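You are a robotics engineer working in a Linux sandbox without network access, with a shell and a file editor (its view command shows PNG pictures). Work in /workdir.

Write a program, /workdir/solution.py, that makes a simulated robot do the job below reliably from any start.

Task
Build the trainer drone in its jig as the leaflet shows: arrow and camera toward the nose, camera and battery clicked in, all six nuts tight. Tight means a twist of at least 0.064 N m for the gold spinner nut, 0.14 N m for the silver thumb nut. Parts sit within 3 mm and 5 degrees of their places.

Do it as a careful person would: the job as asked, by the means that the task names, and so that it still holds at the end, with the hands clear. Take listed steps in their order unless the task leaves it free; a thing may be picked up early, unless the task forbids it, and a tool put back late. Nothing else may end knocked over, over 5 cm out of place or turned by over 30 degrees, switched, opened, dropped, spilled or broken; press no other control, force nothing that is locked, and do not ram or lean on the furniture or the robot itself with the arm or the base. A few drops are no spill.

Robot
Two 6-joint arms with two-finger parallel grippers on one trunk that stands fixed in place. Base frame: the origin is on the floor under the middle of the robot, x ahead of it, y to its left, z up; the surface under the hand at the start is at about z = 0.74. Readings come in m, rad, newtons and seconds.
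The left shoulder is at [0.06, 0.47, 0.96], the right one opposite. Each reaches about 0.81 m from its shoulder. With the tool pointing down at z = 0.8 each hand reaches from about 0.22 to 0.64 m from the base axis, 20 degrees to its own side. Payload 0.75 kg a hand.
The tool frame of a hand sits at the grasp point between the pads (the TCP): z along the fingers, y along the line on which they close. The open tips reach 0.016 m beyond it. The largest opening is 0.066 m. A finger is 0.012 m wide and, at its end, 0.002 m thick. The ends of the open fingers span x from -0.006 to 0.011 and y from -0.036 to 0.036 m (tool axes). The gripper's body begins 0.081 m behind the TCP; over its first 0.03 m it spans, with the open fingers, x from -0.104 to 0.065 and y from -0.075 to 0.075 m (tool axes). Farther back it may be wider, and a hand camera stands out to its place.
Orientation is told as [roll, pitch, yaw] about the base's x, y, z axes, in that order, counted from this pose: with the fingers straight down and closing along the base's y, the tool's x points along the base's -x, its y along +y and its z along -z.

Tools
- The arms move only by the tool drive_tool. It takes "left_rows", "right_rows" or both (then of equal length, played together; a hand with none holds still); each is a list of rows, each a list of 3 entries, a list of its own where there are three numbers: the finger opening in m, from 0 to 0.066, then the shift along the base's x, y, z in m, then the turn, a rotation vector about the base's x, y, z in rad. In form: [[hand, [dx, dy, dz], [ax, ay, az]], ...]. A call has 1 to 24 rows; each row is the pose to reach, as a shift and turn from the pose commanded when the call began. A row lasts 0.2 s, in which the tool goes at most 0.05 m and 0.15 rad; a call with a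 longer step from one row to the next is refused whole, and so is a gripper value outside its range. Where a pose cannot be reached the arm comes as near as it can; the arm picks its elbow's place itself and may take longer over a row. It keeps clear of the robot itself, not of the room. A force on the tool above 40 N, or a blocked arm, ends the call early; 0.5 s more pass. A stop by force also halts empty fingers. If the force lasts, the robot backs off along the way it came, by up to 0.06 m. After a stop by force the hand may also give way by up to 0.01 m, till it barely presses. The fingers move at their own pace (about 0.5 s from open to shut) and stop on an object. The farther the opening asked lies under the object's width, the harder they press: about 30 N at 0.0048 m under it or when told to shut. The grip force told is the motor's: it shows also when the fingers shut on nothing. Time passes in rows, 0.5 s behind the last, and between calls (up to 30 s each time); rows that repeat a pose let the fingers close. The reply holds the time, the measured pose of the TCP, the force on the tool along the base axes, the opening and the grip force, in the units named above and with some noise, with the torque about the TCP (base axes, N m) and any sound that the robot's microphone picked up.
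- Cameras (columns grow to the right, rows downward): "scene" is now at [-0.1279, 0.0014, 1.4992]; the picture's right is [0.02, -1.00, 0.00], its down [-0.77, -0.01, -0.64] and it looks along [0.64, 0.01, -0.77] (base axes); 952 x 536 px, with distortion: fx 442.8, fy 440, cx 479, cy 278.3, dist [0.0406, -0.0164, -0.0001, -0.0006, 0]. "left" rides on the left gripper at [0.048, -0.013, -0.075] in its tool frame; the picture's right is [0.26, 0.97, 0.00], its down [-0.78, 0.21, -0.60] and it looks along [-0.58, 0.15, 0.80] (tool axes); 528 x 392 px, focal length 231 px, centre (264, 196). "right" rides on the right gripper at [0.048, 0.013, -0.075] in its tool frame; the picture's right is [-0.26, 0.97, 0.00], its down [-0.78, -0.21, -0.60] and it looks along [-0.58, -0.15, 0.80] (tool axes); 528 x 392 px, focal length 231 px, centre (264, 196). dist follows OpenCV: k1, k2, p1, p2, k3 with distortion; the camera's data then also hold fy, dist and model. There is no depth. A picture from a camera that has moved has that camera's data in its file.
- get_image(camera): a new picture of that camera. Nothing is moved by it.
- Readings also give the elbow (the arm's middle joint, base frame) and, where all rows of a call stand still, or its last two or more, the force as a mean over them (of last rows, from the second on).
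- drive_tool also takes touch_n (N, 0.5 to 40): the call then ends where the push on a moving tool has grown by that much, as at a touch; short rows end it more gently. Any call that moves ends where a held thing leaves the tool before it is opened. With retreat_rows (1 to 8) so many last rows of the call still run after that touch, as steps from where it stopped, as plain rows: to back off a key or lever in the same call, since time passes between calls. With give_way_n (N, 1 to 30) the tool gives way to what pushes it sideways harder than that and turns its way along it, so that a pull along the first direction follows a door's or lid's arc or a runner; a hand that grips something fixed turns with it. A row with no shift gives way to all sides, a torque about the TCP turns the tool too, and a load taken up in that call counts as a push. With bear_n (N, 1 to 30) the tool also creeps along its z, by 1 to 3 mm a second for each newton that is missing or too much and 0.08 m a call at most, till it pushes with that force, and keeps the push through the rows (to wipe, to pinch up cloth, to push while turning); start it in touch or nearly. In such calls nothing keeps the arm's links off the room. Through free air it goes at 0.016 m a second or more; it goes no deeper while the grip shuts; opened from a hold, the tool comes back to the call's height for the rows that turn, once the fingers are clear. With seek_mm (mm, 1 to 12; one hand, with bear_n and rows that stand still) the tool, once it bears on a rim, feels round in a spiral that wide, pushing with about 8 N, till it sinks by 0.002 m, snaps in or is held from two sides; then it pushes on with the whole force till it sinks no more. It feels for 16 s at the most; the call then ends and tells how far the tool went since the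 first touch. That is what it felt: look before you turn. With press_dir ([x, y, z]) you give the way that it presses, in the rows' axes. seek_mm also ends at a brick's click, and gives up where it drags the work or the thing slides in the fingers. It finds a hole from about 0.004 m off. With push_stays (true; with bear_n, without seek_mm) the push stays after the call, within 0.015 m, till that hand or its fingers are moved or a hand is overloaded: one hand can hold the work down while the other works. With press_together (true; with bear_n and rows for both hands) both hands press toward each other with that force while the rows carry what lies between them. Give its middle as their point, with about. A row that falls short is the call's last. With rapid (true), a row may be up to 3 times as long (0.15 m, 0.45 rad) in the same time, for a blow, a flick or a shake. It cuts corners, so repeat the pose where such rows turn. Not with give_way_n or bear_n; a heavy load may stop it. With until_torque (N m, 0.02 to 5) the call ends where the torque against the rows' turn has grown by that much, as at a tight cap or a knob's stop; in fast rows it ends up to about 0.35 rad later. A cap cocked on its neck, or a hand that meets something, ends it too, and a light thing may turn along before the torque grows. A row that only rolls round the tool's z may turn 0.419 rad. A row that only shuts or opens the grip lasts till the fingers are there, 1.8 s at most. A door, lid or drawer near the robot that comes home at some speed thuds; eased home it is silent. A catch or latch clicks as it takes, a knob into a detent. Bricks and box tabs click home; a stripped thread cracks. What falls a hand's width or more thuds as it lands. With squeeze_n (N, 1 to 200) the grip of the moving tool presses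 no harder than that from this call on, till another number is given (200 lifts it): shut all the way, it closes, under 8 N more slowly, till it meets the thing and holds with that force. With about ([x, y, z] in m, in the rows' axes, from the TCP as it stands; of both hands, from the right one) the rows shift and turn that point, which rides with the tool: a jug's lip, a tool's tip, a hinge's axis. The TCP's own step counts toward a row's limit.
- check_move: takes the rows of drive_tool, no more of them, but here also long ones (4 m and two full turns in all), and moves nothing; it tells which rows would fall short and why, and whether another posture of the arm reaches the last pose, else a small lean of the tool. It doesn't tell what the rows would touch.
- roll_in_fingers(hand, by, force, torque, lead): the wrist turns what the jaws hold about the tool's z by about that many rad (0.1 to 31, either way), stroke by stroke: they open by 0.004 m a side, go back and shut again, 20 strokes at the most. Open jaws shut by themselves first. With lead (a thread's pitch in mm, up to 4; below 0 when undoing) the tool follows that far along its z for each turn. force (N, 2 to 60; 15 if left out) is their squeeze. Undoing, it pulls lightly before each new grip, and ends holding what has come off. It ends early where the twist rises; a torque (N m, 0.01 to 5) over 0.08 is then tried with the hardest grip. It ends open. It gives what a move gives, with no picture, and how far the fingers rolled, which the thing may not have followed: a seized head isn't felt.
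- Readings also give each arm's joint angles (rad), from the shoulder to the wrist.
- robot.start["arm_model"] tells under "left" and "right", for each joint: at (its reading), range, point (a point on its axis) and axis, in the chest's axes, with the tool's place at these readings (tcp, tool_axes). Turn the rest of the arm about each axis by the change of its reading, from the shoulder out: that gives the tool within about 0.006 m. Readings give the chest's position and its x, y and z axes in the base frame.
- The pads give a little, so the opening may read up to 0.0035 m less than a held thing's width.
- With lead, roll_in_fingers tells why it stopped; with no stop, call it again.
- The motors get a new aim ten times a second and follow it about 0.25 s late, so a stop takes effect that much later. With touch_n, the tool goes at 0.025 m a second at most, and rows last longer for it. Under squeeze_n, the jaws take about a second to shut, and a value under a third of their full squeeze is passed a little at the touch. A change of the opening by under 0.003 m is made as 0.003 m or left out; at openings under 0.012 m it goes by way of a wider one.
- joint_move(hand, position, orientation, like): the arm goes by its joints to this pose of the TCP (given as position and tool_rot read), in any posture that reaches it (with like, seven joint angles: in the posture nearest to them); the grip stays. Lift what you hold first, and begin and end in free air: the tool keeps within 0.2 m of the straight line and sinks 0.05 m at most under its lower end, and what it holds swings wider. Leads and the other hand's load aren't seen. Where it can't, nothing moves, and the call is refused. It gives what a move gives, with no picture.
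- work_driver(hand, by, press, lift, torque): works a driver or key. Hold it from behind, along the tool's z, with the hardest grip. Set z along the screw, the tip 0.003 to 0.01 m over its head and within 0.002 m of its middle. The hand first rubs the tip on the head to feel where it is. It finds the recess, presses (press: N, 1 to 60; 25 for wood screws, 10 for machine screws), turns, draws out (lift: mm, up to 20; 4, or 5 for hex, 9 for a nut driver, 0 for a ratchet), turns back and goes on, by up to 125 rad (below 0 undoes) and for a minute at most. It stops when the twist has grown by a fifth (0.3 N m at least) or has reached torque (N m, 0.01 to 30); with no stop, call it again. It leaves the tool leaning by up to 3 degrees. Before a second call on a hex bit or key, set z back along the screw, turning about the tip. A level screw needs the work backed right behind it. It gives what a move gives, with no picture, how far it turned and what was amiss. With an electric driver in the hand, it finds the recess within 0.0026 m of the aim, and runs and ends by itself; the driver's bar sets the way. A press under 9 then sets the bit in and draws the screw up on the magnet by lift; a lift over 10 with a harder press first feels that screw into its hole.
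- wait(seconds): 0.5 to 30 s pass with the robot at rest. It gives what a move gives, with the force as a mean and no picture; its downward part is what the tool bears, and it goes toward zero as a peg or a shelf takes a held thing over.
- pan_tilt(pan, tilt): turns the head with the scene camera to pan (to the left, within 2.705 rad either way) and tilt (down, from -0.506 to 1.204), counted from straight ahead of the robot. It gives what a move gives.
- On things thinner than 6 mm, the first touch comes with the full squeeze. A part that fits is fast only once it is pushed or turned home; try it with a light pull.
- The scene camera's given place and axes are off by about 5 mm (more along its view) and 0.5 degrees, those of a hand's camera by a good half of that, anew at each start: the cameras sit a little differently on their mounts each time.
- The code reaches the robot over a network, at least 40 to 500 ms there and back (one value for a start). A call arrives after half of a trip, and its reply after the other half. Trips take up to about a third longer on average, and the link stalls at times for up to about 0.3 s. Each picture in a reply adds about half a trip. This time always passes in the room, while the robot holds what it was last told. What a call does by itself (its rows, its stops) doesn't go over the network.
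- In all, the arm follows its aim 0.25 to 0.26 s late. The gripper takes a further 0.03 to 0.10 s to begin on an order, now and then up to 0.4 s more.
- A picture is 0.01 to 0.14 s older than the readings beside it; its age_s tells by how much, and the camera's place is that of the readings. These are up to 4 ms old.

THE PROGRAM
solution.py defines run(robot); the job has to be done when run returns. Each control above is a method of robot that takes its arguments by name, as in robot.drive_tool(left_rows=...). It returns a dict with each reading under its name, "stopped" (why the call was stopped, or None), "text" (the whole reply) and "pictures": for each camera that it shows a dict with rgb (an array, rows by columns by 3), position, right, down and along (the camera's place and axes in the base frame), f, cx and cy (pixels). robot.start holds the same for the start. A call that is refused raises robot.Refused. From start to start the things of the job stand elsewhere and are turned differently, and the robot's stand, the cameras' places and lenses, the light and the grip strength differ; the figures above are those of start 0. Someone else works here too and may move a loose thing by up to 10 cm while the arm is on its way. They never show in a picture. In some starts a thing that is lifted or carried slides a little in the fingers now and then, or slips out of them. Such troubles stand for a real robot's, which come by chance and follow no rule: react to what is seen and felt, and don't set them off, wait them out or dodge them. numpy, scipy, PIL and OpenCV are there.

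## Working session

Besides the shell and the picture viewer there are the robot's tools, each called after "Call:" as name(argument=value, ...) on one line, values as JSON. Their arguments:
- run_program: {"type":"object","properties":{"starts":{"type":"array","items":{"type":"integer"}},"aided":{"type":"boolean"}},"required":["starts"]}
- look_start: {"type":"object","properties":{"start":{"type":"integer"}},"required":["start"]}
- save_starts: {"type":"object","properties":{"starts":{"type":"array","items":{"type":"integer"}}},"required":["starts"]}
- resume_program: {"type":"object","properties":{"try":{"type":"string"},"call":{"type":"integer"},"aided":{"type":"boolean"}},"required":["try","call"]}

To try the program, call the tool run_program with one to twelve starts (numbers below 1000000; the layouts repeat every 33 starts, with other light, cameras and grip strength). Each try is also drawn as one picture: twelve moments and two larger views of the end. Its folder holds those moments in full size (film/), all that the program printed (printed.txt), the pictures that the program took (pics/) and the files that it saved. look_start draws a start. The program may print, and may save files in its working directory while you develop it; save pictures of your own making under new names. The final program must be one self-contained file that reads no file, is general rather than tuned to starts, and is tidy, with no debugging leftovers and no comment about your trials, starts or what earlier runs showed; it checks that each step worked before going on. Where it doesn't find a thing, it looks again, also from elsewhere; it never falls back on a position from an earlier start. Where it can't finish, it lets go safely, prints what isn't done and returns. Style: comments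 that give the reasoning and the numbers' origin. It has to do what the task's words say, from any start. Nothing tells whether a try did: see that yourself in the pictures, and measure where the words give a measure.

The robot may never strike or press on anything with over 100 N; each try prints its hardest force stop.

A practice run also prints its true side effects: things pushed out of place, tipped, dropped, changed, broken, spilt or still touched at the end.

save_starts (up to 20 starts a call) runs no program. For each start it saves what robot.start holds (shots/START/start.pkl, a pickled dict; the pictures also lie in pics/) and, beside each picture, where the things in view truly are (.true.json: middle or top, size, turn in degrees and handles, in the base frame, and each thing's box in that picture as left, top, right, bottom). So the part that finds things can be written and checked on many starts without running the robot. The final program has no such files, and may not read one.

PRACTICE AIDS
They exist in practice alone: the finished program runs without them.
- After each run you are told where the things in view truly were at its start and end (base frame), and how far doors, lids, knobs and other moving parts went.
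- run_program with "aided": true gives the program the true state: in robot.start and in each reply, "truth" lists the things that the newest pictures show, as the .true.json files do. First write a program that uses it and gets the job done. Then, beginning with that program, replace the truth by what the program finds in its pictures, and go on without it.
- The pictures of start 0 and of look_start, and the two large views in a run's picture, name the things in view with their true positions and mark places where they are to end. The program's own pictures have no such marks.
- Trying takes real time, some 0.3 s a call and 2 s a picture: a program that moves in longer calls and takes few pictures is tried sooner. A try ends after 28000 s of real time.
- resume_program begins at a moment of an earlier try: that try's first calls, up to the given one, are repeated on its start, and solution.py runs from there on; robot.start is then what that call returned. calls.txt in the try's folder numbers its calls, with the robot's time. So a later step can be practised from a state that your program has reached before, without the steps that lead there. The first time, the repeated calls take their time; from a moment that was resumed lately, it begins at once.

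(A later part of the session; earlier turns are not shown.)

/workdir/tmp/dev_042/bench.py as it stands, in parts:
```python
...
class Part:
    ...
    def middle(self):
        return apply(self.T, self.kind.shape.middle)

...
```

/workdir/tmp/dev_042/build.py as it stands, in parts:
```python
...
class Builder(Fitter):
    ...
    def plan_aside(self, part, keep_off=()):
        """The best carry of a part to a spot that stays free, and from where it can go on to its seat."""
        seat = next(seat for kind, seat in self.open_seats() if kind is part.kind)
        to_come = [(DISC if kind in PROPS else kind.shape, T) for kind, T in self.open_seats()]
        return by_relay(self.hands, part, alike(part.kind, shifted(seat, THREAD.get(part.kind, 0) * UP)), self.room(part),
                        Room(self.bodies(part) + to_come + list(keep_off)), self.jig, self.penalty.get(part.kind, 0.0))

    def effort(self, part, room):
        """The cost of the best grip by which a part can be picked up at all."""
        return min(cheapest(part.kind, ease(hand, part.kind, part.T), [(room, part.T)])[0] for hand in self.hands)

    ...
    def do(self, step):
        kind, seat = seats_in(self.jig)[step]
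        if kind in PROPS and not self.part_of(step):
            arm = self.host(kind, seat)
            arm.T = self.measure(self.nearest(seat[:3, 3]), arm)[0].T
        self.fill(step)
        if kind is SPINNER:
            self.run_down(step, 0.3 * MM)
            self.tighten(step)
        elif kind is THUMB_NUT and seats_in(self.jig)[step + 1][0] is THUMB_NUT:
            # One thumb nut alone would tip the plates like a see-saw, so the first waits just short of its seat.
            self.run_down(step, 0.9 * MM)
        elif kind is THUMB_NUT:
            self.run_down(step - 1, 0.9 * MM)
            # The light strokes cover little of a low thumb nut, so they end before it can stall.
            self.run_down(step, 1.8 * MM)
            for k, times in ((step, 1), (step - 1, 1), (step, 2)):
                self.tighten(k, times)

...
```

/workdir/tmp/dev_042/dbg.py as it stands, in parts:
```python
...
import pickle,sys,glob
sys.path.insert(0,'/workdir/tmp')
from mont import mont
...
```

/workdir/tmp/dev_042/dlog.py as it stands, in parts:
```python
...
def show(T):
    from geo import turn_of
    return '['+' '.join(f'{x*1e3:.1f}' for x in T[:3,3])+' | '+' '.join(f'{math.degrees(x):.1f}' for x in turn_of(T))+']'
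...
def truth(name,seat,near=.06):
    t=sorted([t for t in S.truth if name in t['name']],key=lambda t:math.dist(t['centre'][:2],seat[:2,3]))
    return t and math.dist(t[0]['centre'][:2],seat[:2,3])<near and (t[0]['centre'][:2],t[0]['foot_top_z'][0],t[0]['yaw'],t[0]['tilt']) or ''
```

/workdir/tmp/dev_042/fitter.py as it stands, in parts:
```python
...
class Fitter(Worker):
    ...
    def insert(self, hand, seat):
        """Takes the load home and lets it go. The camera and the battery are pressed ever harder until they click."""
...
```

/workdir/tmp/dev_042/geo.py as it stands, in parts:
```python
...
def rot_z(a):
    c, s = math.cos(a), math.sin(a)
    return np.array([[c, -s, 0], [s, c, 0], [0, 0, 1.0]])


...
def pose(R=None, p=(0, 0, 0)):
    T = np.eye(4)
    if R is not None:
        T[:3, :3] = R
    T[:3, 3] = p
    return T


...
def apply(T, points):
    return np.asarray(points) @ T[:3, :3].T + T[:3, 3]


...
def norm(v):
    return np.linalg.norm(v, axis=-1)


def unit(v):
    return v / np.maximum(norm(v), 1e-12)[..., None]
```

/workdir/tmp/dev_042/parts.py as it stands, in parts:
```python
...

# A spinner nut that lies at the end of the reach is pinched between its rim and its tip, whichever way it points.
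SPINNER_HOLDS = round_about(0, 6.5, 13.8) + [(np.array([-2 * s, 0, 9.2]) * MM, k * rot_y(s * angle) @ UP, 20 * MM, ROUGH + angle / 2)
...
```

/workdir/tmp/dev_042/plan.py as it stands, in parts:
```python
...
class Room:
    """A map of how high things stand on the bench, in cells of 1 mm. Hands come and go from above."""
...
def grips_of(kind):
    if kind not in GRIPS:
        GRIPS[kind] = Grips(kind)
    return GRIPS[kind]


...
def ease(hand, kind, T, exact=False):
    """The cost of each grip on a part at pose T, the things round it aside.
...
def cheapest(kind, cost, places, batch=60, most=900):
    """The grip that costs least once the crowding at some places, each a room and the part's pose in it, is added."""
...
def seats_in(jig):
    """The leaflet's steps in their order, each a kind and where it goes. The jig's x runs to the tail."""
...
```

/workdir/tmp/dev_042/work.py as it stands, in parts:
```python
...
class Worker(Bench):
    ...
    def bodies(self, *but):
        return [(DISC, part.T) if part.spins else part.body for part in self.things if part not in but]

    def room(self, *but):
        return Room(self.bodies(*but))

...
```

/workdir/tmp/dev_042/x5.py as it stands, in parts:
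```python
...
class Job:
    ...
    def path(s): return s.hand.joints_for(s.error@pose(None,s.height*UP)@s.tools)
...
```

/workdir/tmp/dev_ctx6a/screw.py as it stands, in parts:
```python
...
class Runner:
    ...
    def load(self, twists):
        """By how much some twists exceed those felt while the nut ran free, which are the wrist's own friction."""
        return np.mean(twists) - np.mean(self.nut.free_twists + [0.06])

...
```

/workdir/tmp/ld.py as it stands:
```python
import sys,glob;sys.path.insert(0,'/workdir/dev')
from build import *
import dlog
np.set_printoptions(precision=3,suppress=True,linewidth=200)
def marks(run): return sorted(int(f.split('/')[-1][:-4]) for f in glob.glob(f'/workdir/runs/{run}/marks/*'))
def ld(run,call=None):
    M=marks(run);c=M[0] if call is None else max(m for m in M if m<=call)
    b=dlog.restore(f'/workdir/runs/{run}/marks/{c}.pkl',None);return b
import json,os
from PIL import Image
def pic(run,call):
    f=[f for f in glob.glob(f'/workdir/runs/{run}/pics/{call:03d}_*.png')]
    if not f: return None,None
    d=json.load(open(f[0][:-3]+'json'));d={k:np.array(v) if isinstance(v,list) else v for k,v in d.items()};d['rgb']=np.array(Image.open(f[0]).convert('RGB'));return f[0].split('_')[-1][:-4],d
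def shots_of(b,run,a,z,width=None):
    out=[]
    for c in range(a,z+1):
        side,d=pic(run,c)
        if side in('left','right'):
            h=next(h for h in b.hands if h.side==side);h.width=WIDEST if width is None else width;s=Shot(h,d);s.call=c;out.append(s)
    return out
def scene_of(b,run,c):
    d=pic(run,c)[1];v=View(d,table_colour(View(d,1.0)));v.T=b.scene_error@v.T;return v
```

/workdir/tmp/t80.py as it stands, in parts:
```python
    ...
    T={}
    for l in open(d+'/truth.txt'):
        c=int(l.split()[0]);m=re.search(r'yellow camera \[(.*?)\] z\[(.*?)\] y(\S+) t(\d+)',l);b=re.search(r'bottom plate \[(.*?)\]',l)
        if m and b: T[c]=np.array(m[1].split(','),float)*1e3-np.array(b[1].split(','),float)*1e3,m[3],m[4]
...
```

```bash
cd /workdir; cat > tmp/t81.py <<'E'
import sys;sys.path.insert(0,'/workdir/dev');sys.path.insert(0,'/workdir/tmp')
import glob,re,pickle,collections
from ld import *
K={k.name:k for k in list(KIT)+[JIG]}
NAME={'camera':'yellow camera','battery':'trainer battery','thumb nut':'silver thumb nut','spinner nut':'gold spinner nut'}
mid=lambda k:(k.shape.low+k.shape.high)/2*((0,0,1) if k.fold in(0,3) else 1)
def truths(d):
    T={}
    for l in open(d+'/truth.txt'):
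        c,rest=l.split(' ',1);T[int(c)]=[(m[1].strip(),np.array(m[2].split(','),float),float(m[3]),float(m[4])) for m in re.finditer(r'([a-z ]+) \[(.*?)\] z\S+ \S+ y(\S+) t(\d+)',rest)]
    return T
def near(T,name,p):
    c=[t for t in T if t[0]==NAME.get(name,name)]
    if not c: return None
    t=min(c,key=lambda t:norm(t[1]-p));return t if norm(t[1]-p)<.02 else None
out=[]
for d in sorted(glob.glob('/workdir/runs/04[12]*')):
    TT=truths(d)
    for f in sorted(glob.glob(d+'/notes/*_sight.pkl')):
        c=int(f.split('/')[-1][:4]);v,B,O=pickle.load(open(f,'rb'))
        if len(B)<2 or c not in TT: continue
        (ln,L),(hn,H)=B
        if hn=='jig': continue
        pl,ph=apply(L,mid(K[ln])),apply(H,mid(K[hn]));tl,th=near(TT[c],ln,pl),near(TT[c],hn,ph)
        if tl is None or th is None: continue
        out.append((d[-12:],c,ln,hn,(tl[1]-th[1])-(pl-ph),v['T'],L,H,tl[3]))
pickle.dump(out,open('/workdir/tmp/res.pkl','wb'))
R=collections.defaultdict(list)
for d,c,ln,hn,r,C,L,H,tilt in out:
    ray=unit(apply(L,mid(K[ln]))-C[:3,3]);side=unit(np.cross(UP,ray));up=np.cross(ray,side)
    R[ln.replace('red ','').replace('grey ','').replace('blue ','').replace('white ','')].append(np.r_[r@ray,r@side,r@up,L[:3,:3].T@r,tilt/1e3]*1e3)
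np.set_printoptions(precision=1)
for k,v in R.items(): v=np.array(v);print(k,len(v),'ray,side,up | part xyz, tilt',np.median(v,0),v.std(0))
E
python tmp/t81.py
```

```text
motor arm 384 ray,side,up | part xyz, tilt [ 0.4  0.1  0.2 -0.4  0.1 -0.2  1. ] [1.  0.8 0.7 0.8 0.8 0.9 1.5]
clamp plate 80 ray,side,up | part xyz, tilt [-0.   0.1  0.1 -0.  -0.   0.1  1. ] [3.1 1.2 1.9 1.1 1.3 3.4 4. ]
camera 146 ray,side,up | part xyz, tilt [ 0.9 -0.1  0.1 -0.  -0.2 -0.8  1. ] [1.2 0.8 0.8 1.  0.7 1.1 2.4]
autopilot board 78 ray,side,up | part xyz, tilt [-0.5 -0.1  0.2 -0.  -0.   0.6  1. ] [0.4 0.5 0.5 0.5 0.4 0.4 0.6]
battery plate 88 ray,side,up | part xyz, tilt [-0.3 -0.1  0.   0.1  0.   0.3  1. ] [0.6 0.8 0.7 0.7 0.8 0.6 0.8]
thumb nut 178 ray,side,up | part xyz, tilt [ 0.8  0.1 -0.   0.1 -0.2 -0.7  1. ] [1.2 0.8 0.7 0.7 0.9 1.2 4.9]
battery 54 ray,side,up | part xyz, tilt [ 0.8 -0.   0.2 -0.  -0.2 -0.7  1. ] [0.5 0.5 0.6 0.6 0.6 0.5 1.1]
propeller 224 ray,side,up | part xyz, tilt [ 0.   4.2 -2.3 -5.1 -1.  -0.5  1. ] [ 3.3 10.3  9.7 11.   8.1  1.2  4.7]
```

```bash
cd /workdir; cat > tmp/t82.py <<'E'
import glob,re,collections,sys
R=collections.defaultdict(list)
for batch in sys.argv[2:]:
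    for d in sorted(glob.glob(f'/workdir/runs/{batch}*')):
        kind=None;n=0
        for l in open(d+'/out.txt'):
            m=re.match(r'\s*(\d+) move (.*?) (left|right) (\S+).*hold \[(.*?)\] lean (\S+)',l)
            if m: kind=m[2];n=0;key=(batch,' '.join(m[5].split()));lean=float(m[6]);at=d[-3:]+':'+m[1]
            if re.match(r'\s*\d+ peck',l): n+=1
            if 'probed' in l: n-=1
            if kind and sys.argv[1] in kind:
                if 'MARK engaged' in l: R[key].append(str(n)+(f'({at},{lean:.0f})' if n>7 else ''))
                if 'does not go in' in l: R[key].append(f'X({at},{lean:.0f})')
for k,v in sorted(R.items()): print(k,' '.join(v))
E
python tmp/t82.py "motor arm" 040 041 042; python tmp/t82.py "battery plate" 040 041 042;  python tmp/t82.py "thumb" 040 041 042; python tmp/t82.py "prop" 041 042
```

```text
('040', '123.5 0. 15.') 1 1 2 1 5 2 1 1 1 1 9(105:154,36) 2 1 2 1 1 8(107:233,30) 1 X(108:215,30) 5
('040', '62. 0. 6.5') 2 1 1 2 1 1 1 2 1 4
('040', '84. 0. 6.5') 1 2 1 7
('041', '123.5 0. 15.') 2 2 2 1 5 1 1 1 6 1 1 1 5 1 4 1 3 4 1 1 5 2 1 1
('041', '62. 0. 6.5') 2 1 1 1 8(112:263,21) 1 1 3 4 2 5 1 1 6 4 1
('041', '84. 0. 6.5') 1 2 5 1 1 5
('042', '123.5 0. 15.') 1 5 X(121:270,18) 3 1 13(122:266,24) 2 11(123:177,24) 1 2 3 1 2 1 2 12(125:222,24) 1 1 3 2 2 1 X(128:232,30) 2 2 3 1 1 X(130:270,42) 6 3 6 2 3 2 1
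('042', '62. 0. 6.5') 1 4 2 1 1 7 1 1 1 1 21(130:420,0) 23(130:493,12) 1 1 1
('042', '84. 0. 6.5') X(122:333,30) 2
('040', '-13. 0. 4.') 1
('040', '-13. 0. 6.5') 2 1
('040', '0. 0. 4.') 1 1
('040', '0. 0. 6.5') 1 5
('040', '13. 0. 6.5') 2
('041', '-13. 0. 6.5') 1
('041', '0. 0. 4.') 3 1 3 1 1 1
('041', '0. 0. 6.5') 1
('041', '13. 0. 6.5') 1 2
('042', '-13. 0. 4.') 9(127:629,42)
('042', '-13. 0. 6.5') X(129:489,24)
('042', '0. 0. 4.') X(122:633,18) 1 2 6 1
('042', '0. 0. 6.5') 1 2 12(129:566,24) 1
('042', '13. 0. 4.') 2
('042', '13. 0. 6.5') 2 1
('040', '0. 0. 8.') 1 1 9(102:606,36) 3 1 3 7 1 1 12(105:681,24) 2 1 1 8(107:580,18) 4 1
('041', '0. 0. 8.') 3 3 2 3 1 2 1 3 1 3 2 3 5 6 1 2 1 X(120:435,30) 1 6
('042', '0. 0. 11.') 1
('042', '0. 0. 8.') 2 1 2 23(122:845,12) 4 1 1 2 1 1 1 2 2 1 2 X(129:620,30) 3 1 1 1 X(131:1144,18) X(131:1226,24) X(131:1310,18) X(131:1392,24) X(131:1475,18) X(131:1475,18) 1 1
('041', '0. 0. 5.') 1 5 1 3 7 5 4 2 1 1 3 3 1 1 1 1 1 1 5 2 2 6 1 2 1 1 1 1 2 1 4 1 1 1 1 1
('042', '0. 0. 5.') 1 1 1 1 6 1 2 7 1 1 1 1 1 1 1 2 2 1 2 1 X(127:1232,36) 3 2 1 2 1 1 1 1 2 18(129:1275,36) 2 16(129:1396,20) 1 3 1 1
```

```bash
cd /workdir; cat dev/bench.py dev/find.py; grep -v "refit\|settle\|STOP\|frame \[\|host \[\|  stroke \|  flat\|grasp miss\|slid\|in hand\|peck" runs/042_start130/out.txt | awk '$1<240 || $1>=776' | cut -c1-190 | grep -v "nut [0-9]\|match\|stroke" | head -90
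```

```text
from calib import *
#--


class Part:
    """A thing at pose T. Once built in, it has the number of its step.

    Of a nut: to_go is how far down it is yet to be turned, and stood how high it last looked when it was thought tight.
    Of a propeller: spins tells that its blades may have turned since they were last seen.
    """

    inspected, step, spins = False, None, False
    to_go, stood, tightenings, draws = 4 * MM, np.inf, 0, 0

    def __init__(self, kind, T, match=1.0):
        self.kind, self.T, self.match = kind, T, match

    @property
    def body(self):
        return self.kind.shape, self.T

    @property
    def middle(self):
        return apply(self.T, self.kind.shape.middle)

    @property
    def foot(self):
        """How high its lowest corner is above the table."""
        return apply(self.T, np.vstack([self.kind.shape.a, self.kind.shape.b]))[:, 2].min() - TABLE

    def painted(self, views):
        """How well the colours seen all over it suit its paints, each paint counting alike."""
        scores = []
        for view in views:
            uv = view.pixels(apply(self.T, self.kind.shape.core))
            grid = np.stack(np.meshgrid(*(np.linspace(a, b, 50) for a, b in zip(uv.min(0), uv.max(0)))), -1)
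            paints = view.cast([self.body], grid.reshape(-1, 2))[3]
            suit, shown = likeness(view.colours(grid).reshape(-1, 3), paints), view.shows(grid).ravel()
            scores += [suit[shown & (paints == paint)].mean() for paint in set(paints[shown]) - {UNKNOWN}]
        return np.mean(scores or [0])

    def sunk_in(self, other, depth):
        """The share of this part that lies deeper than depth in another."""
        if norm(self.middle - other.middle) > self.kind.shape.radius + other.kind.shape.radius:
            return 0.0
        return (other.kind.shape.distance(apply(inv(other.T) @ self.T, self.kind.shape.core)) < -depth).mean()

    def clashes(self, other):
        """Whether two sightings take up the same room, so that one of them is false."""
        if other.kind not in KIT or self.kind not in KIT:
            return self.sunk_in(other, 1.5 * MM) > 0.4
        twins = self.kind is other.kind and norm(self.middle - other.middle) < 0.3 * self.kind.shape.radius
        return twins or max(self.sunk_in(other, -1.5 * MM), other.sunk_in(self, -1.5 * MM)) > 0.3


def nearby(parts, point, radius):
    return [part.body for part in parts if norm(part.middle - point) < radius + part.kind.shape.radius]


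def in_view(view, kind, T, others):
    """The share of a part that lies in a picture, and not behind the fingers or other things."""
    uv = view.pixels(apply(T, kind.shape.core))
    uv = uv[view.shows(uv)]
    return (view.cast([(kind.shape, T)] + others, uv)[1] <= 0).sum() / len(kind.shape.core) if len(uv) else 0.0


def best_views(views, kind, T, others):
    """Up to three views that show most of a part, and largest."""
    middle = apply(T, kind.shape.middle)
    worth = np.array([in_view(view, kind, T, others) ** 2 * view.f / norm(view.eye - middle) for view in views])
    return [views[i] for i in np.argsort(-worth)[:3] if worth[i] > 0.35 * worth.max()]


def slid(T, kind, view, lift):
    """A pose moved along a view's line of sight, so that it lies higher by lift and looks much the same."""
    ray = view.eye - apply(T, kind.shape.middle)
    return shifted(T, ray * lift / ray[2])


def leeway(kind, raised=False):
    """How far a lying part may be from a guess: flat on the table, unless it may lie on other things."""
    return np.array([0.01, 0.01, 0.008, 0.12, 0.12, 0.2]) if kind.slants or raised else FLAT


def agreement(views, kind, T, others):
    """How well a pose matches in each view, allowing for the millimetre or two by which the views disagree."""
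    fits = [fit([view], kind.shape, T, others, [0.0015] * 3 + [0.02] * 3, (3, 2), 150) for view in views]
    return sum(match * length for _, match, length in fits) / max(1e-6, sum(length for _, _, length in fits))


def look_for(kind, views, turns, near, span, others, lifts=(0,)):
    """The best fit of a kind that lies within span of a sighting, and higher than that by one of the lifts."""
    views = best_views(views, kind, near, others)
    middle = apply(near, kind.shape.middle)
    patch = views[0].cropped(middle, span + 1.2 * kind.shape.radius) if views else None
    if patch is None:
        return Part(kind, near, 0.0)
    finder, sd = Finder(patch), leeway(kind, len(lifts) > 1)
    lift = middle[2] - apply(kind.resting(near[:3, :3]), kind.shape.middle)[2]
    guesses = [guess for R in turns for guess in finder.guesses(kind, R, middle[:2], span + 0.8 * kind.shape.radius, 4, lift)]
    guesses = [near] + [T for _, T in sorted(guesses, key=lambda guess: -guess[0])
                        if norm(apply(T, kind.shape.middle) - middle) < 1.5 * span + 0.3 * kind.shape.radius][:4]
    fits = sorted((fit(views[:1], kind.shape, T, others, sd, (5, 2), 150) for T in guesses), key=lambda x: -x[1])
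    found = []
    for T, match, _ in fits[:3]:
        if match > 0.85 * fits[0][1] and all(gap(T, part.T)[1] > 0.3 for part in found):
            T = max((fit(views, kind.shape, slid(T, kind, views[0], dz), others, sd, (6, 3), 100) for dz in lifts),
                    key=lambda x: x[1])[0]
            found.append(Part(kind, T, agreement(views, kind, T, others)))
    return max(found, key=lambda part: part.match, default=Part(kind, near, 0.0))


def is_plausible(part, views, known):
    """A sighting is false if it lies in the table or in another thing, and not to be trusted if it is mostly hidden."""
    others = nearby([other for other in known if other.kind in KIT], part.middle, 0.1)
    return (part.foot > -(8 if part.kind.slants else 4) * MM and not any(part.clashes(other) for other in known)
            and any(in_view(view, part.kind, part.T, others) > 0.45 for view in views))


def look_askew(kind, views, near, others):
    """The best fit from many random poses round one, for a part that has come to lean on something."""
    dice, middle, sd = np.random.default_rng(0), apply(near, kind.shape.middle), [0.02] * 3 + [0.3] * 3
    starts = [shifted(turned(near, rot_z(dice.normal(0, 0.3 * spread ** 2)) @ rot((*dice.normal(0, 0.3, 2), 0)), middle),
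                      dice.normal((0, 0, 0.012), (0.008 * spread, 0.008 * spread, 0.012))) for spread in (1, 2.5) * 200]
    rough = sorted((fit(views, kind.shape, T, others, sd, (16, 8), 50) for T in starts), key=lambda found: -found[1] * found[2] ** 0.3)
    T = max((fit(views, kind.shape, T, others, sd, (8, 5, 3), 150) for T, _, _ in rough[:10]), key=lambda found: found[1])[0]
    return Part(kind, T, agreement(views, kind, T, others))


def recognise(kind, wanted, finder, views, turns, centre, span, known, aloft):
    """Spots parts of a kind in one picture, checks them in the others, and returns the best that are new.

    aloft: they may have fallen onto the drone.
    """
    parts = [part for part in known if part.kind in KIT]
    fixtures = [part for part in known if part.kind not in KIT]
    apart = 0.5 if kind.shape.radius > 0.05 else 9
    guesses = sorted((guess for R in turns for guess in finder.guesses(kind, R, centre, span, 4 * wanted + 2, apart=apart)),
                     key=lambda guess: -guess[0])
    sightings = []
    for _, T in guesses[:4 * wanted + 4]:
        T, match, _ = fit([finder.view], kind.shape, T, nearby(parts, T[:3, 3], 0.1), leeway(kind), (4, 2), 150)
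        if match > 0.3 and not any(Part(kind, T).clashes(other) for other in parts):
            sightings.append(Part(kind, T, match))
    tried, checked, found = [], [], []
    for seen in sorted(sightings, key=lambda part: -part.match):
        sure = sum(part.match > kind.sure + 0.05 for part in checked) >= wanted
        if sure or len(tried) > 2 * wanted or any(seen.clashes(other) for other in tried + checked):
            continue
        beside = any(seen.sunk_in(other, -0.01) > 0 for other in fixtures)
        lifts = np.arange(0, 0.07 if aloft else 0.025 if kind.slants else 0.01 if beside else MM, 0.0075)
        others = nearby(parts, seen.middle, 0.1)
        part = look_for(kind, views, turns, seen.T, 0.015, others, lifts)
        tried.append(seen)
        rivals = [other for other in checked if part.clashes(other)]
        if all(part.match > other.match for other in rivals) and is_plausible(part, views, known):
            checked = [other for other in checked if other not in rivals] + [part]
    return sorted((part for part in checked if part.match > kind.sure), key=lambda part: -part.match)[:wanted]


def scene_view(robot):
    picture = robot.get_image(camera='scene')['pictures']['scene']
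    return View(picture, table_colour(View(picture, 1.0)))


def find_jig(view):
    fits = [fit([view], JIG.shape, T, [], FLAT, (12, 6, 3, 2)) for _, T in Finder(view).guesses(JIG, UPRIGHT[0], (0.45, 0), (0.3, 0.45), 5)]
    T, match, _ = max(fits, key=lambda found: found[1], default=(None, 0, 0))
    return Part(JIG, T) if match > JIG.sure else None


def find_leaflet(view):
    """The leaflet stands behind the parts and faces the robot. It is mostly out of the picture, so all places are tried."""
    sd = [0.03, 0.03, 0.003, 0.01, 0.03, 0.1]
    rough = sorted((fit([view], LEAFLET.shape, pose(rot_z(yaw), (x, y, TABLE)), [], sd, (16,), 60) for x in np.arange(0.635, 0.92, 0.045)
                    for y in np.arange(-0.36, 0.37, 0.06) for yaw in (-0.15, 0.15)), key=lambda found: -found[1])
    T, match, _ = max((fit([view], LEAFLET.shape, T, [], sd, (12, 6, 3, 2)) for T, _, _ in rough[:6]), key=lambda found: found[1])
    return Part(LEAFLET, T) if match > LEAFLET.sure else None


class Bench:
    """What is known of the things on the bench."""

    def __init__(self, robot):
        self.robot, self.hands = robot, [Hand(robot, side) for side in SHOULDER]
        self.fixtures, self.loose, self.built = [], [], []
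        self.last_seen, self.penalty, self.last_carried = {}, {}, None

    @property
    def things(self):
        return self.fixtures + self.built + self.loose

    def missing(self, kind):
        return KIT.get(kind, 1) - sum(part.kind is kind for part in self.things)

    def has_all(self):
        return not any(self.missing(kind) for kind in KIT)

    def set_up(self):
        """Finds the jig and the leaflet, and calibrates both arms and the scene camera on the jig."""
        for hand in self.hands:
            hand.jump(park(hand))
        for pan, tilt in ((0, 0.9), (0.15, 1.0), (-0.15, 0.8)):
            self.robot.pan_tilt(pan=pan, tilt=tilt)
            scene = scene_view(self.robot)
            seen = find_jig(scene)
            if seen:
                break
        else:
            raise Trouble('the jig is not to be seen')
        self.jig, _ = calibrate(self.hands, seen.T)
        self.scene_error = self.jig @ inv(seen.T)
        scene.T = self.scene_error @ scene.T
        leaflet = find_leaflet(scene)
        self.fixtures = [Part(JIG, self.jig)] + [leaflet] * bool(leaflet)

    def take_stock(self, kinds, pictures, shots, centre, span, aloft=False):
        """Looks through pictures for the missing parts of some kinds, as they usually lie and then as if fallen."""
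        for fallen in (False, True):
            for picture in pictures:
                finder = None
                for kind in kinds:
                    turns = kind.falls if fallen else kind.rests
                    if self.missing(kind) > 0 and turns:
                        finder = finder or Finder(picture)
                        finder.explained = picture.mask([p.body for p in self.things if p.kind in KIT or p.kind is LEAFLET])
                        found = recognise(kind, self.missing(kind), finder, shots, turns, centre, span, self.things, aloft)
                        (self.loose if kind in KIT else self.fixtures).extend(found)
from arm import *
#--
BINS = 8


class Pattern:
    """The edges of a resting part as seen from above, round the spot that its key paint marks."""

    def __init__(self, kind, R):
        T = kind.resting(R)
        above = View({'rgb': np.zeros((800, 800, 3), np.uint8), 'f': 3000.0, 'cx': 400.5, 'cy': 400.5}, 1, pose(DOWN, (0, 0, 2.5)))
        o = Outline(above, kind.shape, T, [], 400)
        vivid = np.where(o.paints == UNKNOWN, -1, SCATTER[o.paints] + 0.2 * abs(LIGHT[o.paints] - 1))
        paints = np.where(vivid[0] > vivid[1], *o.paints)
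        # Edges are drawn by their weight, and every paint gets a share however little of it there is.
        share = np.cumsum(o.weight * (o.weight > 0.5) * (paints != UNKNOWN) / np.sqrt(np.bincount(paints)[paints]))
        k = np.searchsorted(share, (np.arange(64) + 0.5) / 64 * share[-1])
        points, keyed = apply(T, o.points[k]), paints[k] == kind.key
        # Of several patches of the key paint, the one nearest its first edge is taken.
        first = points[np.argmax(keyed)]
        self.anchor = points[keyed & (norm(points - first) < 0.045)].mean(0)
        self.spot = points[keyed & (norm(points - first) < 0.045)] - self.anchor
        self.points, self.paints = points - self.anchor, paints[k]
        self.along = unit((kind.shape.b - kind.shape.a)[o.edge[k]]) @ R.T
        self.T, self.radius = shifted(T, -self.anchor), norm(self.points[:, :2]).max()
        upright = R[2, 2] > 0.9
        self.period = 2 * math.pi / (kind.fold or 1e6) if upright else 2 * math.pi


PATTERNS = {}


class Finder:
    """Tries a part at all places and turns in one view, with edges and paints smeared so that a near miss scores."""

    def __init__(self, view):
        self.view, self.cache, self.explained = view, {}, np.zeros_like(view.covered)
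        image = cv2.GaussianBlur(view.image, (0, 0), 0.7)
        gx, gy = (cv2.Sobel(image, -1, *d, scale=0.125) for d in ((1, 0), (0, 1)))
        xx, xy, yy = (gx * gx).sum(2), (gx * gy).sum(2), (gy * gy).sum(2)
        strength = (xx + yy) / (0.15 + image.mean(2)) ** 2
        strength = strength / (strength + 0.05 ** 2) * (view.covered == 0)
        angle = np.arctan2(2 * xy, xx - yy)
        self.edges = np.stack([strength * np.maximum(0, np.cos(angle - 2 * math.pi * k / BINS)) ** 2
                               for k in range(BINS)]).astype(np.float32)

    def smeared(self, paint, reach):
        if (paint, reach) not in self.cache:
            disc = cv2.getStructuringElement(cv2.MORPH_ELLIPSE, (2 * reach + 1,) * 2)
            if paint is None:
                layers = np.stack([cv2.blur(cv2.dilate(e, disc), (3, 3)) for e in self.edges])
            else:
                layers = cv2.dilate(likeness(self.view.image, paint).astype(np.float32) * (self.view.covered == 0), disc)
            self.cache[paint, reach] = layers.astype(np.float16)
        return self.cache[paint, reach]

    def lookup(self, points):
        uv = self.view.pixels(points)
        u, v = np.moveaxis(np.clip(np.rint(uv), 0, self.view.size - 1).astype(int), -1, 0)
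        return u, v, self.view.shows(uv, 0)

    def score(self, pattern, places, turns, reach):
        """The score of each place (rows) at each turn (columns); edges out of sight count for a little."""
        points = np.einsum('tij,pj->tpi', turns, pattern.points)
        u, v, shown = self.lookup(places[:, None, None] + points)
        middle = places.mean(0) + points
        d = self.view.pixels(middle + MM * np.einsum('tij,pj->tpi', turns, pattern.along)) - self.view.pixels(middle)
        bins = np.rint(np.arctan2(d[..., 0], -d[..., 1]) * BINS / math.pi).astype(int) % BINS
        value = self.smeared(None, reach)[bins, v, u].astype(np.float32)
        for paint in np.unique(pattern.paints):
            k = pattern.paints == paint
            value[..., k] *= 0.15 + 0.85 * self.smeared(paint, reach)[v[..., k], u[..., k]].astype(np.float32)
        return np.where(shown, value, 0.25).mean(2)

    def guesses(self, kind, R, centre, span, count, lift=0.0, apart=0.5):
        """The likeliest distinct poses of a kind that rests as R, with its key paint within span of a centre.

        Poses in one place count as distinct when they are turned apart by so many rad.
        """
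        name = kind, R.round(3).tobytes()
        if name not in PATTERNS:
            PATTERNS[name] = Pattern(kind, R)
        pattern = PATTERNS[name]
        pixel = norm(self.view.eye - (*centre, TABLE)) / self.view.f
        step = max(1.5 * pixel, 0.035 * pattern.radius, 1.5 * MM)
        reach = int(np.clip(round(step / pixel), 1, 5))
        x, y = (np.arange(c - s, c + s, step) for c, s in zip(centre, np.broadcast_to(span, 2)))
        places = np.stack([*np.meshgrid(x, y), np.full((len(y), len(x)), pattern.anchor[2] + lift)], -1).reshape(-1, 3)
        u, v, shown = self.lookup(places)
        places = places[shown & (self.explained[v, u] == 0)]
        # Only the places that have edges of the key paint round them are worth turning the part on.
        a, r = np.arange(12) * math.pi / 6, np.resize(np.quantile(norm(pattern.spot[:, :2]), (0.3, 0.7)), 12)
        u, v, _ = self.lookup(places[:, None] + np.column_stack([r * np.cos(a), r * np.sin(a), 0 * a]))
        edge = self.smeared(None, reach).max(0)
        promise = (self.smeared(kind.key, reach + 1)[v, u].astype(np.float32) * edge[v, u]).mean(1)
        yaws = np.arange(0, pattern.period, 1.6 * step / pattern.radius)
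        turns = np.array([rot_z(yaw) for yaw in yaws])
        order = np.argsort(-promise)[:30000 // len(yaws)]
        places = places[order[promise[order] > 0.12]]
        if not len(places):
            return []
        # Edge directions are worked out once for each patch of the table.
        patch = np.unique(np.rint(places[:, :2] / 0.06), axis=0, return_inverse=True)[1].ravel()
        scores = np.zeros((len(places), len(yaws)))
        for k in range(patch.max() + 1):
            scores[patch == k] = self.score(pattern, places[patch == k], turns, reach)
        found = []
        while len(found) < count and scores.max() > 0.3:
            i, j = np.unravel_index(scores.argmax(), scores.shape)
            found.append((scores[i, j], pose(turns[j], places[i]) @ pattern.T))
            scores[np.ix_(norm(places - places[i]) < max(0.012, 0.3 * pattern.radius),
                          abs(wrap(yaws - yaws[j], pattern.period)) < apart)] = 0
        return found
 105 survey 30 missing ['thumb nut']
 170 survey 30 missing ['thumb nut']
 235 survey 30 missing ['thumb nut']
 235 missing ['thumb nut']
 235 MARK step clock 497 cpu 136 wall 592 step 0
 776 PLACED battery plate [0.3 0.4 0.1 | 0.0 0.0 0.2] 0.59 free [0.3 0.4 0.1 | 0.0 0.1 0.2] 0.59
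 776 MARK step clock 1715 cpu 192 wall 1021 step 9
 783 inspect thumb nut [0.8 1.3 -0.6 | -0.0 0.3 58.2] 0.72 foot -0.74 tilt 0.04 at [0.302 0.021 0.746]
 783 move thumb nut right 0.30 True [560.3 -149.2 810.3 | -0.1 -0.0 -15.3] hold [0. 0. 8.] lean 11.97
 787 TROUBLE the thumb nut has moved 
 787 MARK trouble clock 1741 cpu 194 wall 1029 step 9
 795 inspect thumb nut [0.5 -2.1 8.8 | 26.4 -112.7 -112.6] 0.10 foot -0.02 tilt 0.01 at [0.297 0.021 0.75 ]
 795 TROUBLE the thumb nut is not where it should be 
 795 MARK trouble clock 1762 cpu 195 wall 1034 step 9
 813 inspect thumb nut [0.0 1.2 -0.2 | 0.1 -0.4 -60.9] 0.74 foot -0.54 tilt 0.03 at [ 0.296 -0.051  0.746]
 813 move thumb nut right 0.30 True [560.3 -149.2 810.3 | -0.1 0.0 29.7] hold [0. 0. 8.] lean 12.00
 820 closed 18.90 of 19.60 [0.1 -0.0 1.1 | 0.1 0.1 -0.1]
 822 MARK held clock 1828 cpu 200 wall 1056 step 9
 830 probed [-1.2  4.3  9.2]
 833 seen 0 [ 1.6 -1.   2.2]
 833 MARK engaged clock 1849 cpu 200 wall 1066 step 9
 834 down [0.9 -1.7 2.1 | -0.1 -0.3 -0.2]
 885 MARK step clock 2097 cpu 202 wall 1214 step 10
 894 inspect thumb nut [-4.7 10.2 -7.7 | 4.0 -82.6 2.1] 0.33 foot 9.76 tilt 3.98 at [0.242 0.088 0.76 ]
 894 TROUBLE the thumb nut is not where it should be 
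 894 MARK trouble clock 2120 cpu 204 wall 1221 step 10
 906 inspect thumb nut [-19.8 -1.2 21.1 | -0.2 159.7 -0.3] 0.32 foot -0.78 tilt 0.00 at [0.229 0.166 0.749]
 906 TROUBLE the thumb nut is not where it should be 
 906 MARK trouble clock 2149 cpu 207 wall 1230 step 10
 980 survey 30 missing []
 985 inspect thumb nut [7.2 10.8 14.7 | 2.5 103.9 -5.3] 0.30 foot 9.20 tilt 2.96 at [0.588 0.245 0.759]
 985 TROUBLE the thumb nut is not where it should be 
 985 MARK trouble clock 2322 cpu 234 wall 1300 step 10
1060 survey 30 missing []
1065 inspect thumb nut [2.6 15.6 -11.1 | 0.3 1.2 2.3] 0.67 foot 0.28 tilt 0.00 at [ 0.61  -0.053  0.747]
1065 TROUBLE no hand gets at the thumb nut 
1065 MARK trouble clock 2488 cpu 257 wall 1363 step 10
1071 inspect spinner nut [0.3 1.0 -0.7 | -4.3 -3.4 0.7] 0.62 foot -0.49 tilt 0.01 at [ 0.59  -0.022  0.746]
1071 TROUBLE no hand gets at the spinner nut 
1071 MARK trouble clock 2507 cpu 261 wall 1371 step 10
1077 inspect spinner nut [-0.0 0.4 -0.2 | 0.9 0.4 -1.3] 0.61 foot 0.25 tilt 0.93 at [ 0.59  -0.022  0.747]
1077 TROUBLE no hand gets at the spinner nut 
1077 MARK trouble clock 2523 cpu 265 wall 1379 step 10
1083 inspect spinner nut [0.2 -0.4 0.1 | 0.0 -0.5 1.3] 0.62 foot -0.09 tilt 0.01 at [ 0.59  -0.021  0.747]
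1083 TROUBLE no hand gets at the spinner nut 
1083 MARK trouble clock 2540 cpu 269 wall 1386 step 10
1089 inspect spinner nut [-0.2 0.3 -0.2 | -0.0 0.0 0.0] 0.63 foot 0.26 tilt 0.01 at [ 0.59  -0.022  0.747]
1089 TROUBLE no hand gets at the spinner nut 
1089 MARK trouble clock 2557 cpu 273 wall 1394 step 10
1095 inspect spinner nut [-0.1 0.1 0.3 | 3.5 1.5 -2.7] 0.62 foot -0.29 tilt 3.58 at [ 0.59  -0.021  0.747]
1095 TROUBLE no hand gets at the spinner nut 
1095 MARK trouble clock 2574 cpu 277 wall 1404 step 10
1101 inspect spinner nut [0.0 0.2 0.0 | 1.7 -0.1 -1.4] 0.62 foot -0.05 tilt 1.68 at [ 0.59  -0.022  0.747]
1101 TROUBLE no hand gets at the spinner nut 
1101 MARK trouble clock 2592 cpu 281 wall 1412 step 10
1107 inspect spinner nut [-0.1 0.3 0.1 | 1.5 0.4 -1.0] 0.62 foot 0.08 tilt 1.57 at [ 0.59  -0.022  0.747]
1107 TROUBLE no hand gets at the spinner nut 
1107 MARK trouble clock 2609 cpu 285 wall 1422 step 10
1107 END rss 393 cpu 284.76 clock 2608.60 wall 1422.29
```

```bash
cd /workdir; grep -o "^[0-9]* \|silver thumb nut [^;]*" runs/042_start130/truth.txt | paste -s -d' ' | sed 's/ \([0-9]\+\)  /\n\1 /g' | awk 'NF>2{k=$0; sub(/^[0-9]+ /,"",k); gsub(/y[-0-9.]+ t[0-9]+/,"",k); if(k!=p) print; p=k}' | head -40 | cut -c1-200; python tmp/nv.py 042_start130 2 1.5 1065_ 1071_ 
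```

```text
1  silver thumb nut [0.299, 0.019, 0.746] z[0.74, 0.753] y94.0 t0
2 silver thumb nut [0.299, 0.019, 0.746] z[0.74, 0.753] y94.0 t0
12 silver thumb nut [0.299, 0.019, 0.746] z[0.74, 0.753] y94.0 t0 silver thumb nut [0.603, 0.099, 0.746] z[0.74, 0.753] y-103.0 t0
14 silver thumb nut [0.299, 0.019, 0.746] z[0.74, 0.753] y94.0 t0
27 silver thumb nut [0.299, 0.019, 0.746] z[0.74, 0.753] y94.0 t0 silver thumb nut [0.603, 0.099, 0.746] z[0.74, 0.753] y-103.0 t0
29 silver thumb nut [0.299, 0.019, 0.746] z[0.74, 0.753] y94.0 t0
33 silver thumb nut [0.299, 0.019, 0.746] z[0.74, 0.753] y94.0 t0 silver thumb nut [0.603, 0.099, 0.746] z[0.74, 0.753] y-103.0 t0
35 silver thumb nut [0.299, 0.019, 0.746] z[0.74, 0.753] y94.0 t0
37 silver thumb nut [0.299, 0.019, 0.746] z[0.74, 0.753] y94.0 t0 silver thumb nut [0.603, 0.099, 0.746] z[0.74, 0.753] y-103.0 t0
74 silver thumb nut [0.299, 0.019, 0.746] z[0.74, 0.753] y94.0 t0
90 silver thumb nut [0.299, 0.019, 0.746] z[0.74, 0.753] y94.0 t0 silver thumb nut [0.603, 0.099, 0.746] z[0.74, 0.753] y-103.0 t0
92 silver thumb nut [0.299, 0.019, 0.746] z[0.74, 0.753] y94.0 t0
96 silver thumb nut [0.299, 0.019, 0.746] z[0.74, 0.753] y94.0 t0 silver thumb nut [0.603, 0.099, 0.746] z[0.74, 0.753] y-103.0 t0
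98 silver thumb nut [0.299, 0.019, 0.746] z[0.74, 0.753] y94.0 t0
100 silver thumb nut [0.299, 0.019, 0.746] z[0.74, 0.753] y94.0 t0 silver thumb nut [0.603, 0.099, 0.746] z[0.74, 0.753] y-103.0 t0
102 silver thumb nut [0.299, 0.019, 0.746] z[0.74, 0.753] y94.0 t0
107 silver thumb nut [0.299, 0.019, 0.746] z[0.74, 0.753] y94.0 t0 silver thumb nut [0.603, 0.099, 0.746] z[0.74, 0.753] y-103.0 t0
109 silver thumb nut [0.299, 0.019, 0.746] z[0.74, 0.753] y94.0 t0
111 silver thumb nut [0.299, 0.019, 0.746] z[0.74, 0.753] y94.0 t0 silver thumb nut [0.603, 0.099, 0.746] z[0.74, 0.753] y-103.0 t0
113 silver thumb nut [0.299, 0.019, 0.746] z[0.74, 0.753] y94.0 t0
119 silver thumb nut [0.299, 0.019, 0.746] z[0.74, 0.753] y94.0 t0 silver thumb nut [0.603, 0.099, 0.746] z[0.74, 0.753] y-103.0 t0
121 silver thumb nut [0.299, 0.019, 0.746] z[0.74, 0.753] y94.0 t0
123 silver thumb nut [0.299, 0.019, 0.746] z[0.74, 0.753] y94.0 t0 silver thumb nut [0.603, 0.099, 0.746] z[0.74, 0.753] y-103.0 t0
135 silver thumb nut [0.299, 0.019, 0.746] z[0.74, 0.753] y94.0 t0
157 silver thumb nut [0.299, 0.019, 0.746] z[0.74, 0.753] y94.0 t0 silver thumb nut [0.603, 0.099, 0.746] z[0.74, 0.753] y-103.0 t0
159 silver thumb nut [0.299, 0.019, 0.746] z[0.74, 0.753] y94.0 t0
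161 silver thumb nut [0.299, 0.019, 0.746] z[0.74, 0.753] y94.0 t0 silver thumb nut [0.603, 0.099, 0.746] z[0.74, 0.753] y-103.0 t0
786 silver thumb nut [0.293, -0.053, 0.746] z[0.74, 0.753] y102.0 t0 silver thumb nut [0.603, 0.099, 0.746] z[0.74, 0.753] y-103.0 t0
820 silver thumb nut [0.293, -0.054, 0.747] z[0.74, 0.754] y102.0 t0 silver thumb nut [0.603, 0.099, 0.746] z[0.74, 0.753] y-103.0 t0
821 silver thumb nut [0.293, -0.055, 0.795] z[0.788, 0.801] y102.0 t0 silver thumb nut [0.603, 0.099, 0.746] z[0.74, 0.753] y-103.0 t0
822 silver thumb nut [0.293, -0.055, 0.795] z[0.788, 0.802] y102.0 t0 silver thumb nut [0.603, 0.099, 0.746] z[0.74, 0.753] y-103.0 t0
823 silver thumb nut [0.554, -0.15, 0.853] z[0.847, 0.86] y-165.0 t1 silver thumb nut [0.603, 0.099, 0.746] z[0.74, 0.753] y-103.0 t0
824 silver thumb nut [0.558, -0.149, 0.839] z[0.832, 0.846] y-165.0 t0 silver thumb nut [0.603, 0.099, 0.746] z[0.74, 0.753] y-103.0 t0
826 silver thumb nut [0.556, -0.149, 0.827] z[0.82, 0.833] y-165.0 t0 silver thumb nut [0.603, 0.099, 0.746] z[0.74, 0.753] y-103.0 t0
828 silver thumb nut [0.554, -0.145, 0.824] z[0.818, 0.831] y-165.0 t0 silver thumb nut [0.603, 0.099, 0.746] z[0.74, 0.753] y-103.0 t0
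829 silver thumb nut [0.555, -0.144, 0.824] z[0.818, 0.831] y-165.0 t1 silver thumb nut [0.603, 0.099, 0.746] z[0.74, 0.753] y-103.0 t0
831 silver thumb nut [0.555, -0.149, 0.825] z[0.818, 0.831] y-165.0 t0 silver thumb nut [0.603, 0.099, 0.746] z[0.74, 0.753] y-103.0 t0
832 silver thumb nut [0.558, -0.149, 0.817] z[0.811, 0.824] y-165.0 t0 silver thumb nut [0.603, 0.099, 0.746] z[0.74, 0.753] y-103.0 t0
833 silver thumb nut [0.558, -0.149, 0.817] z[0.81, 0.824] y-165.0 t0 silver thumb nut [0.603, 0.099, 0.746] z[0.74, 0.753] y-103.0 t0
835 silver thumb nut [0.557, -0.15, 0.817] z[0.811, 0.824] y-165.0 t0 silver thumb nut [0.603, 0.099, 0.746] z[0.74, 0.753] y-103.0 t0
4
```

View /workdir/tmp/m.png

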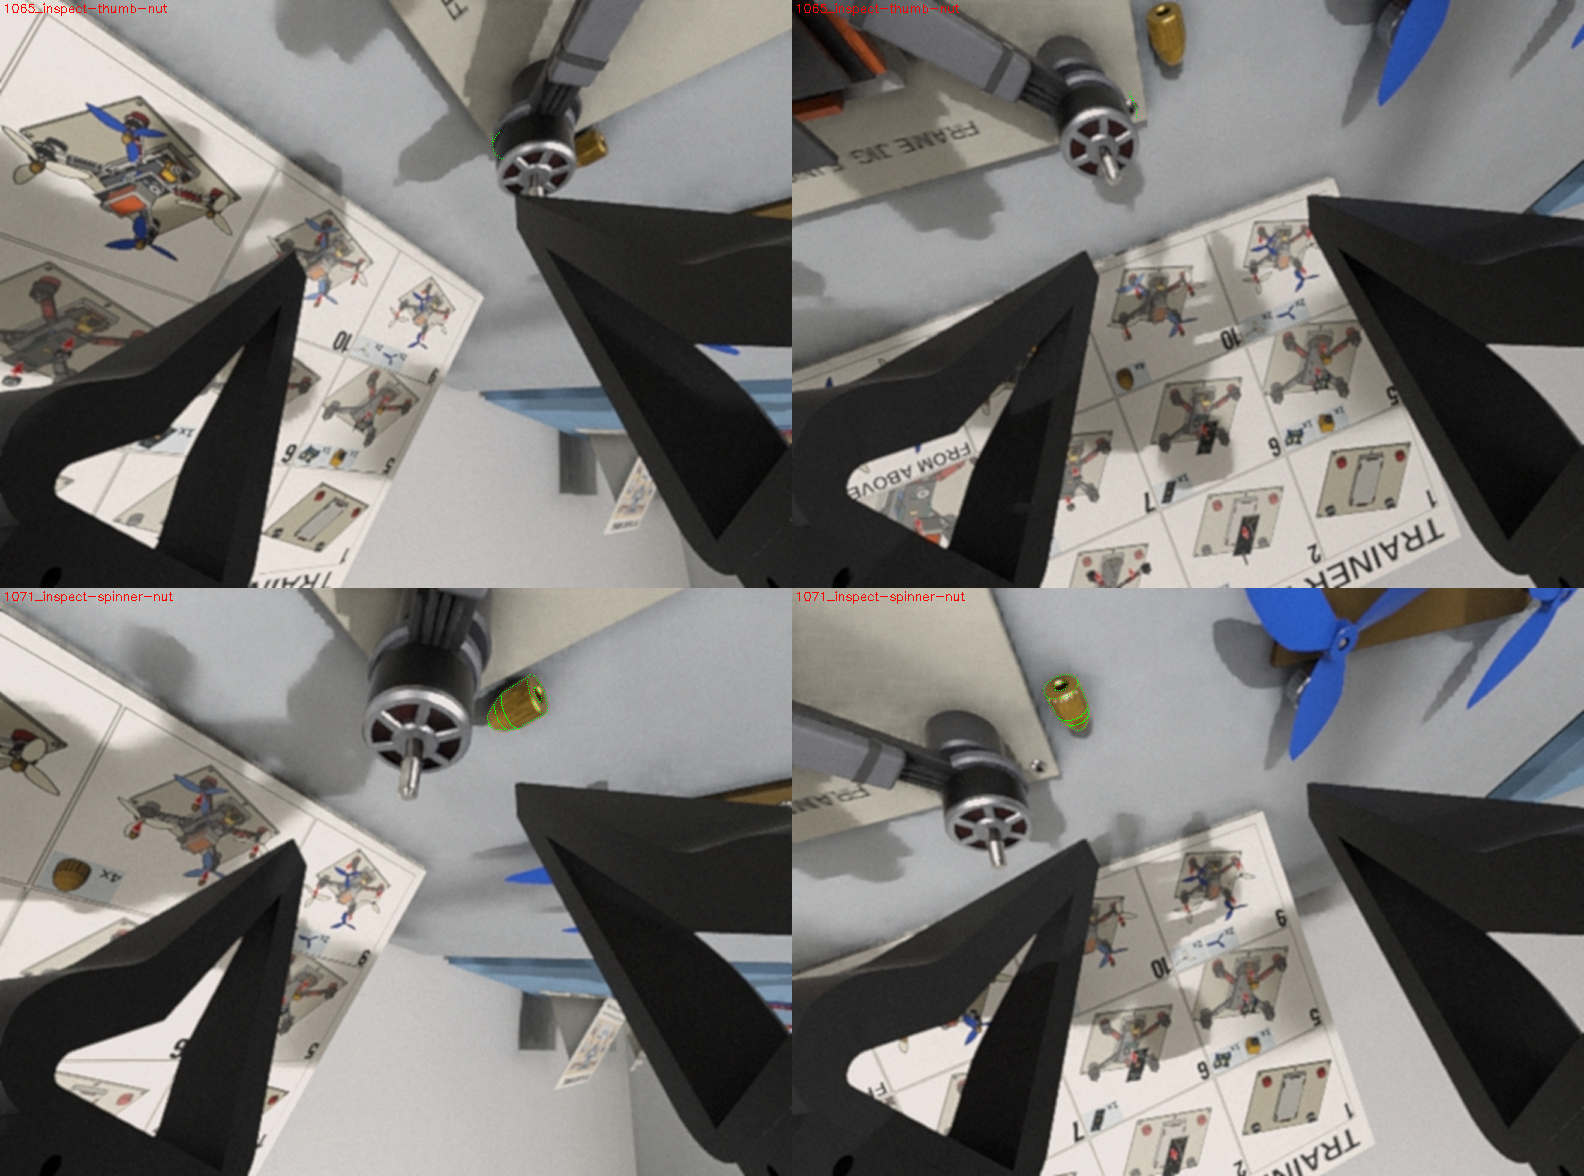

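```bash
cd /workdir/tmp; cat t60.py; cat > t83.py <<'E'
from ld import *
for c in (235,400,600,776,1071):
    b=ld('042_start130',c)
    p=min((p for p in b.loose if p.kind is SPINNER),key=lambda p:norm(p.middle-(0.59,-0.022,0.746)))
    m=b.plan_aside(p)
    print(c,len(b.built),p.middle,p.T[:3,2],'effort',b.effort(p,b.room(p)),'free',b.effort(p,Room([])),'aside',m.cost,m.hand and m.hand.side)
E
python t83.py
```

```text
from ld import *
import time,re
def chain(b,part,seat):
    out=[]
    for i in range(5):
        t=time.process_time();m=b.plan(part,seat);out.append(f'{m.cost:.1f}{m.hand.side[0] if m.hand else "-"}({time.process_time()-t:.1f}s)')
        if m.final or not m.hand: break
        out[-1]+=f'@{apply(m.goal,part.kind.shape.middle)[:2].round(2)}'
        part.T=m.goal
    return ' '.join(out)
if __name__=='__main__':
  for run,call in (('041_start113',130),('041_start116',9999)):
    b=ld(run,call);kind,seat=seats_in(b.jig)[b.done];seat=shifted(seat,THREAD.get(kind,0)*UP);b.penalty={}
    for p in [p for p in b.loose if p.kind is kind]:
        print(run,kind.name,p.middle.round(3),chain(b,p,seat))
235 0 [ 0.591 -0.021  0.745] [ 0.972  0.221 -0.075] effort inf free 1.1355063553823415 aside inf None
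400 2 [ 0.591 -0.021  0.745] [ 0.972  0.221 -0.075] effort inf free 1.1355063553823415 aside inf None
600 5 [ 0.591 -0.021  0.745] [ 0.972  0.221 -0.075] effort inf free 1.1355063553823415 aside inf None
776 9 [ 0.591 -0.021  0.745] [ 0.972  0.221 -0.075] effort inf free 1.1355063553823415 aside inf None
1071 10 [ 0.59  -0.022  0.747] [ 0.986  0.164 -0.   ] effort inf free 0.7917498930534612 aside inf None
```

```bash
cd /workdir/tmp; cat > t84.py <<'E'
from ld import *
b=ld('042_start130',1071)
p=min((p for p in b.loose if p.kind is SPINNER),key=lambda p:norm(p.middle-(0.59,-0.022,0.746)))
print([(q.kind.name,q.middle.round(3)) for q in b.things if q.kind in PROPS or q.kind not in KIT or q.kind in NUTS])
b.loose=[q for q in b.loose if not(q.kind is THUMB_NUT)]
props=[q for q in b.loose if q.kind in PROPS]
for q in props: print('without',q.middle.round(3),b.effort(p,b.room(p,q)))
print('no props',b.effort(p,b.room(p,*props)))
S=seats_in(b.jig)
print('disc',b.effort(p,Room(b.bodies(p,*props)+[(DISC,S[12][1])])))
print([round(float(b.effort(p,Room(b.bodies(p,*props)+[(BLUE_PROP.shape,S[12][1]@pose(rot_z(a)))]))),1) for a in np.radians(np.arange(0,120,10))])
for h in b.hands:
    c,g=cheapest(p.kind,ease(h,p.kind,p.T),[(b.room(p,*props),p.T)]);print(h.side,c,g is not None and (grips_of(SPINNER).cost[g],show(p.T@grips_of(SPINNER).T[g])))
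    print('  only jig',cheapest(p.kind,ease(h,p.kind,p.T),[(Room([b.fixtures[0].body]),p.T)])[0],'only pegboard',cheapest(p.kind,ease(h,p.kind,p.T),[(Room([q.body for q in b.fixtures if q.kind is PEG_BOARD]),p.T)])[0])
E
python t84.py
```

```text
[('jig', array([ 0.508, -0.149,  0.755])), ('leaflet', array([ 0.789, -0.107,  0.881])), ('peg board', array([0.508, 0.16 , 0.752])), ('rack', array([ 0.562, -0.45 ,  0.745])), ('thumb nut', array([ 0.559, -0.149,  0.812])), ('blue propeller', array([0.573, 0.229, 0.763])), ('blue propeller', array([0.573, 0.094, 0.763])), ('white propeller', array([0.442, 0.093, 0.763])), ('white propeller', array([0.442, 0.229, 0.763])), ('spinner nut', array([0.408, 0.381, 0.746])), ('spinner nut', array([ 0.491, -0.005,  0.746])), ('spinner nut', array([ 0.381, -0.001,  0.747])), ('spinner nut', array([ 0.59 , -0.022,  0.747])), ('thumb nut', array([ 0.61 , -0.051,  0.748]))]
without [0.573 0.229 0.763] inf
without [0.573 0.094 0.763] inf
without [0.442 0.093 0.763] inf
without [0.442 0.229 0.763] inf
no props inf
disc inf
[inf, inf, inf, inf, inf, inf, inf, inf, inf, inf, inf, inf]
left inf False
  only jig inf only pegboard 3.3448782780732547
right inf False
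  only jig inf only pegboard 0.7917498930534612
```

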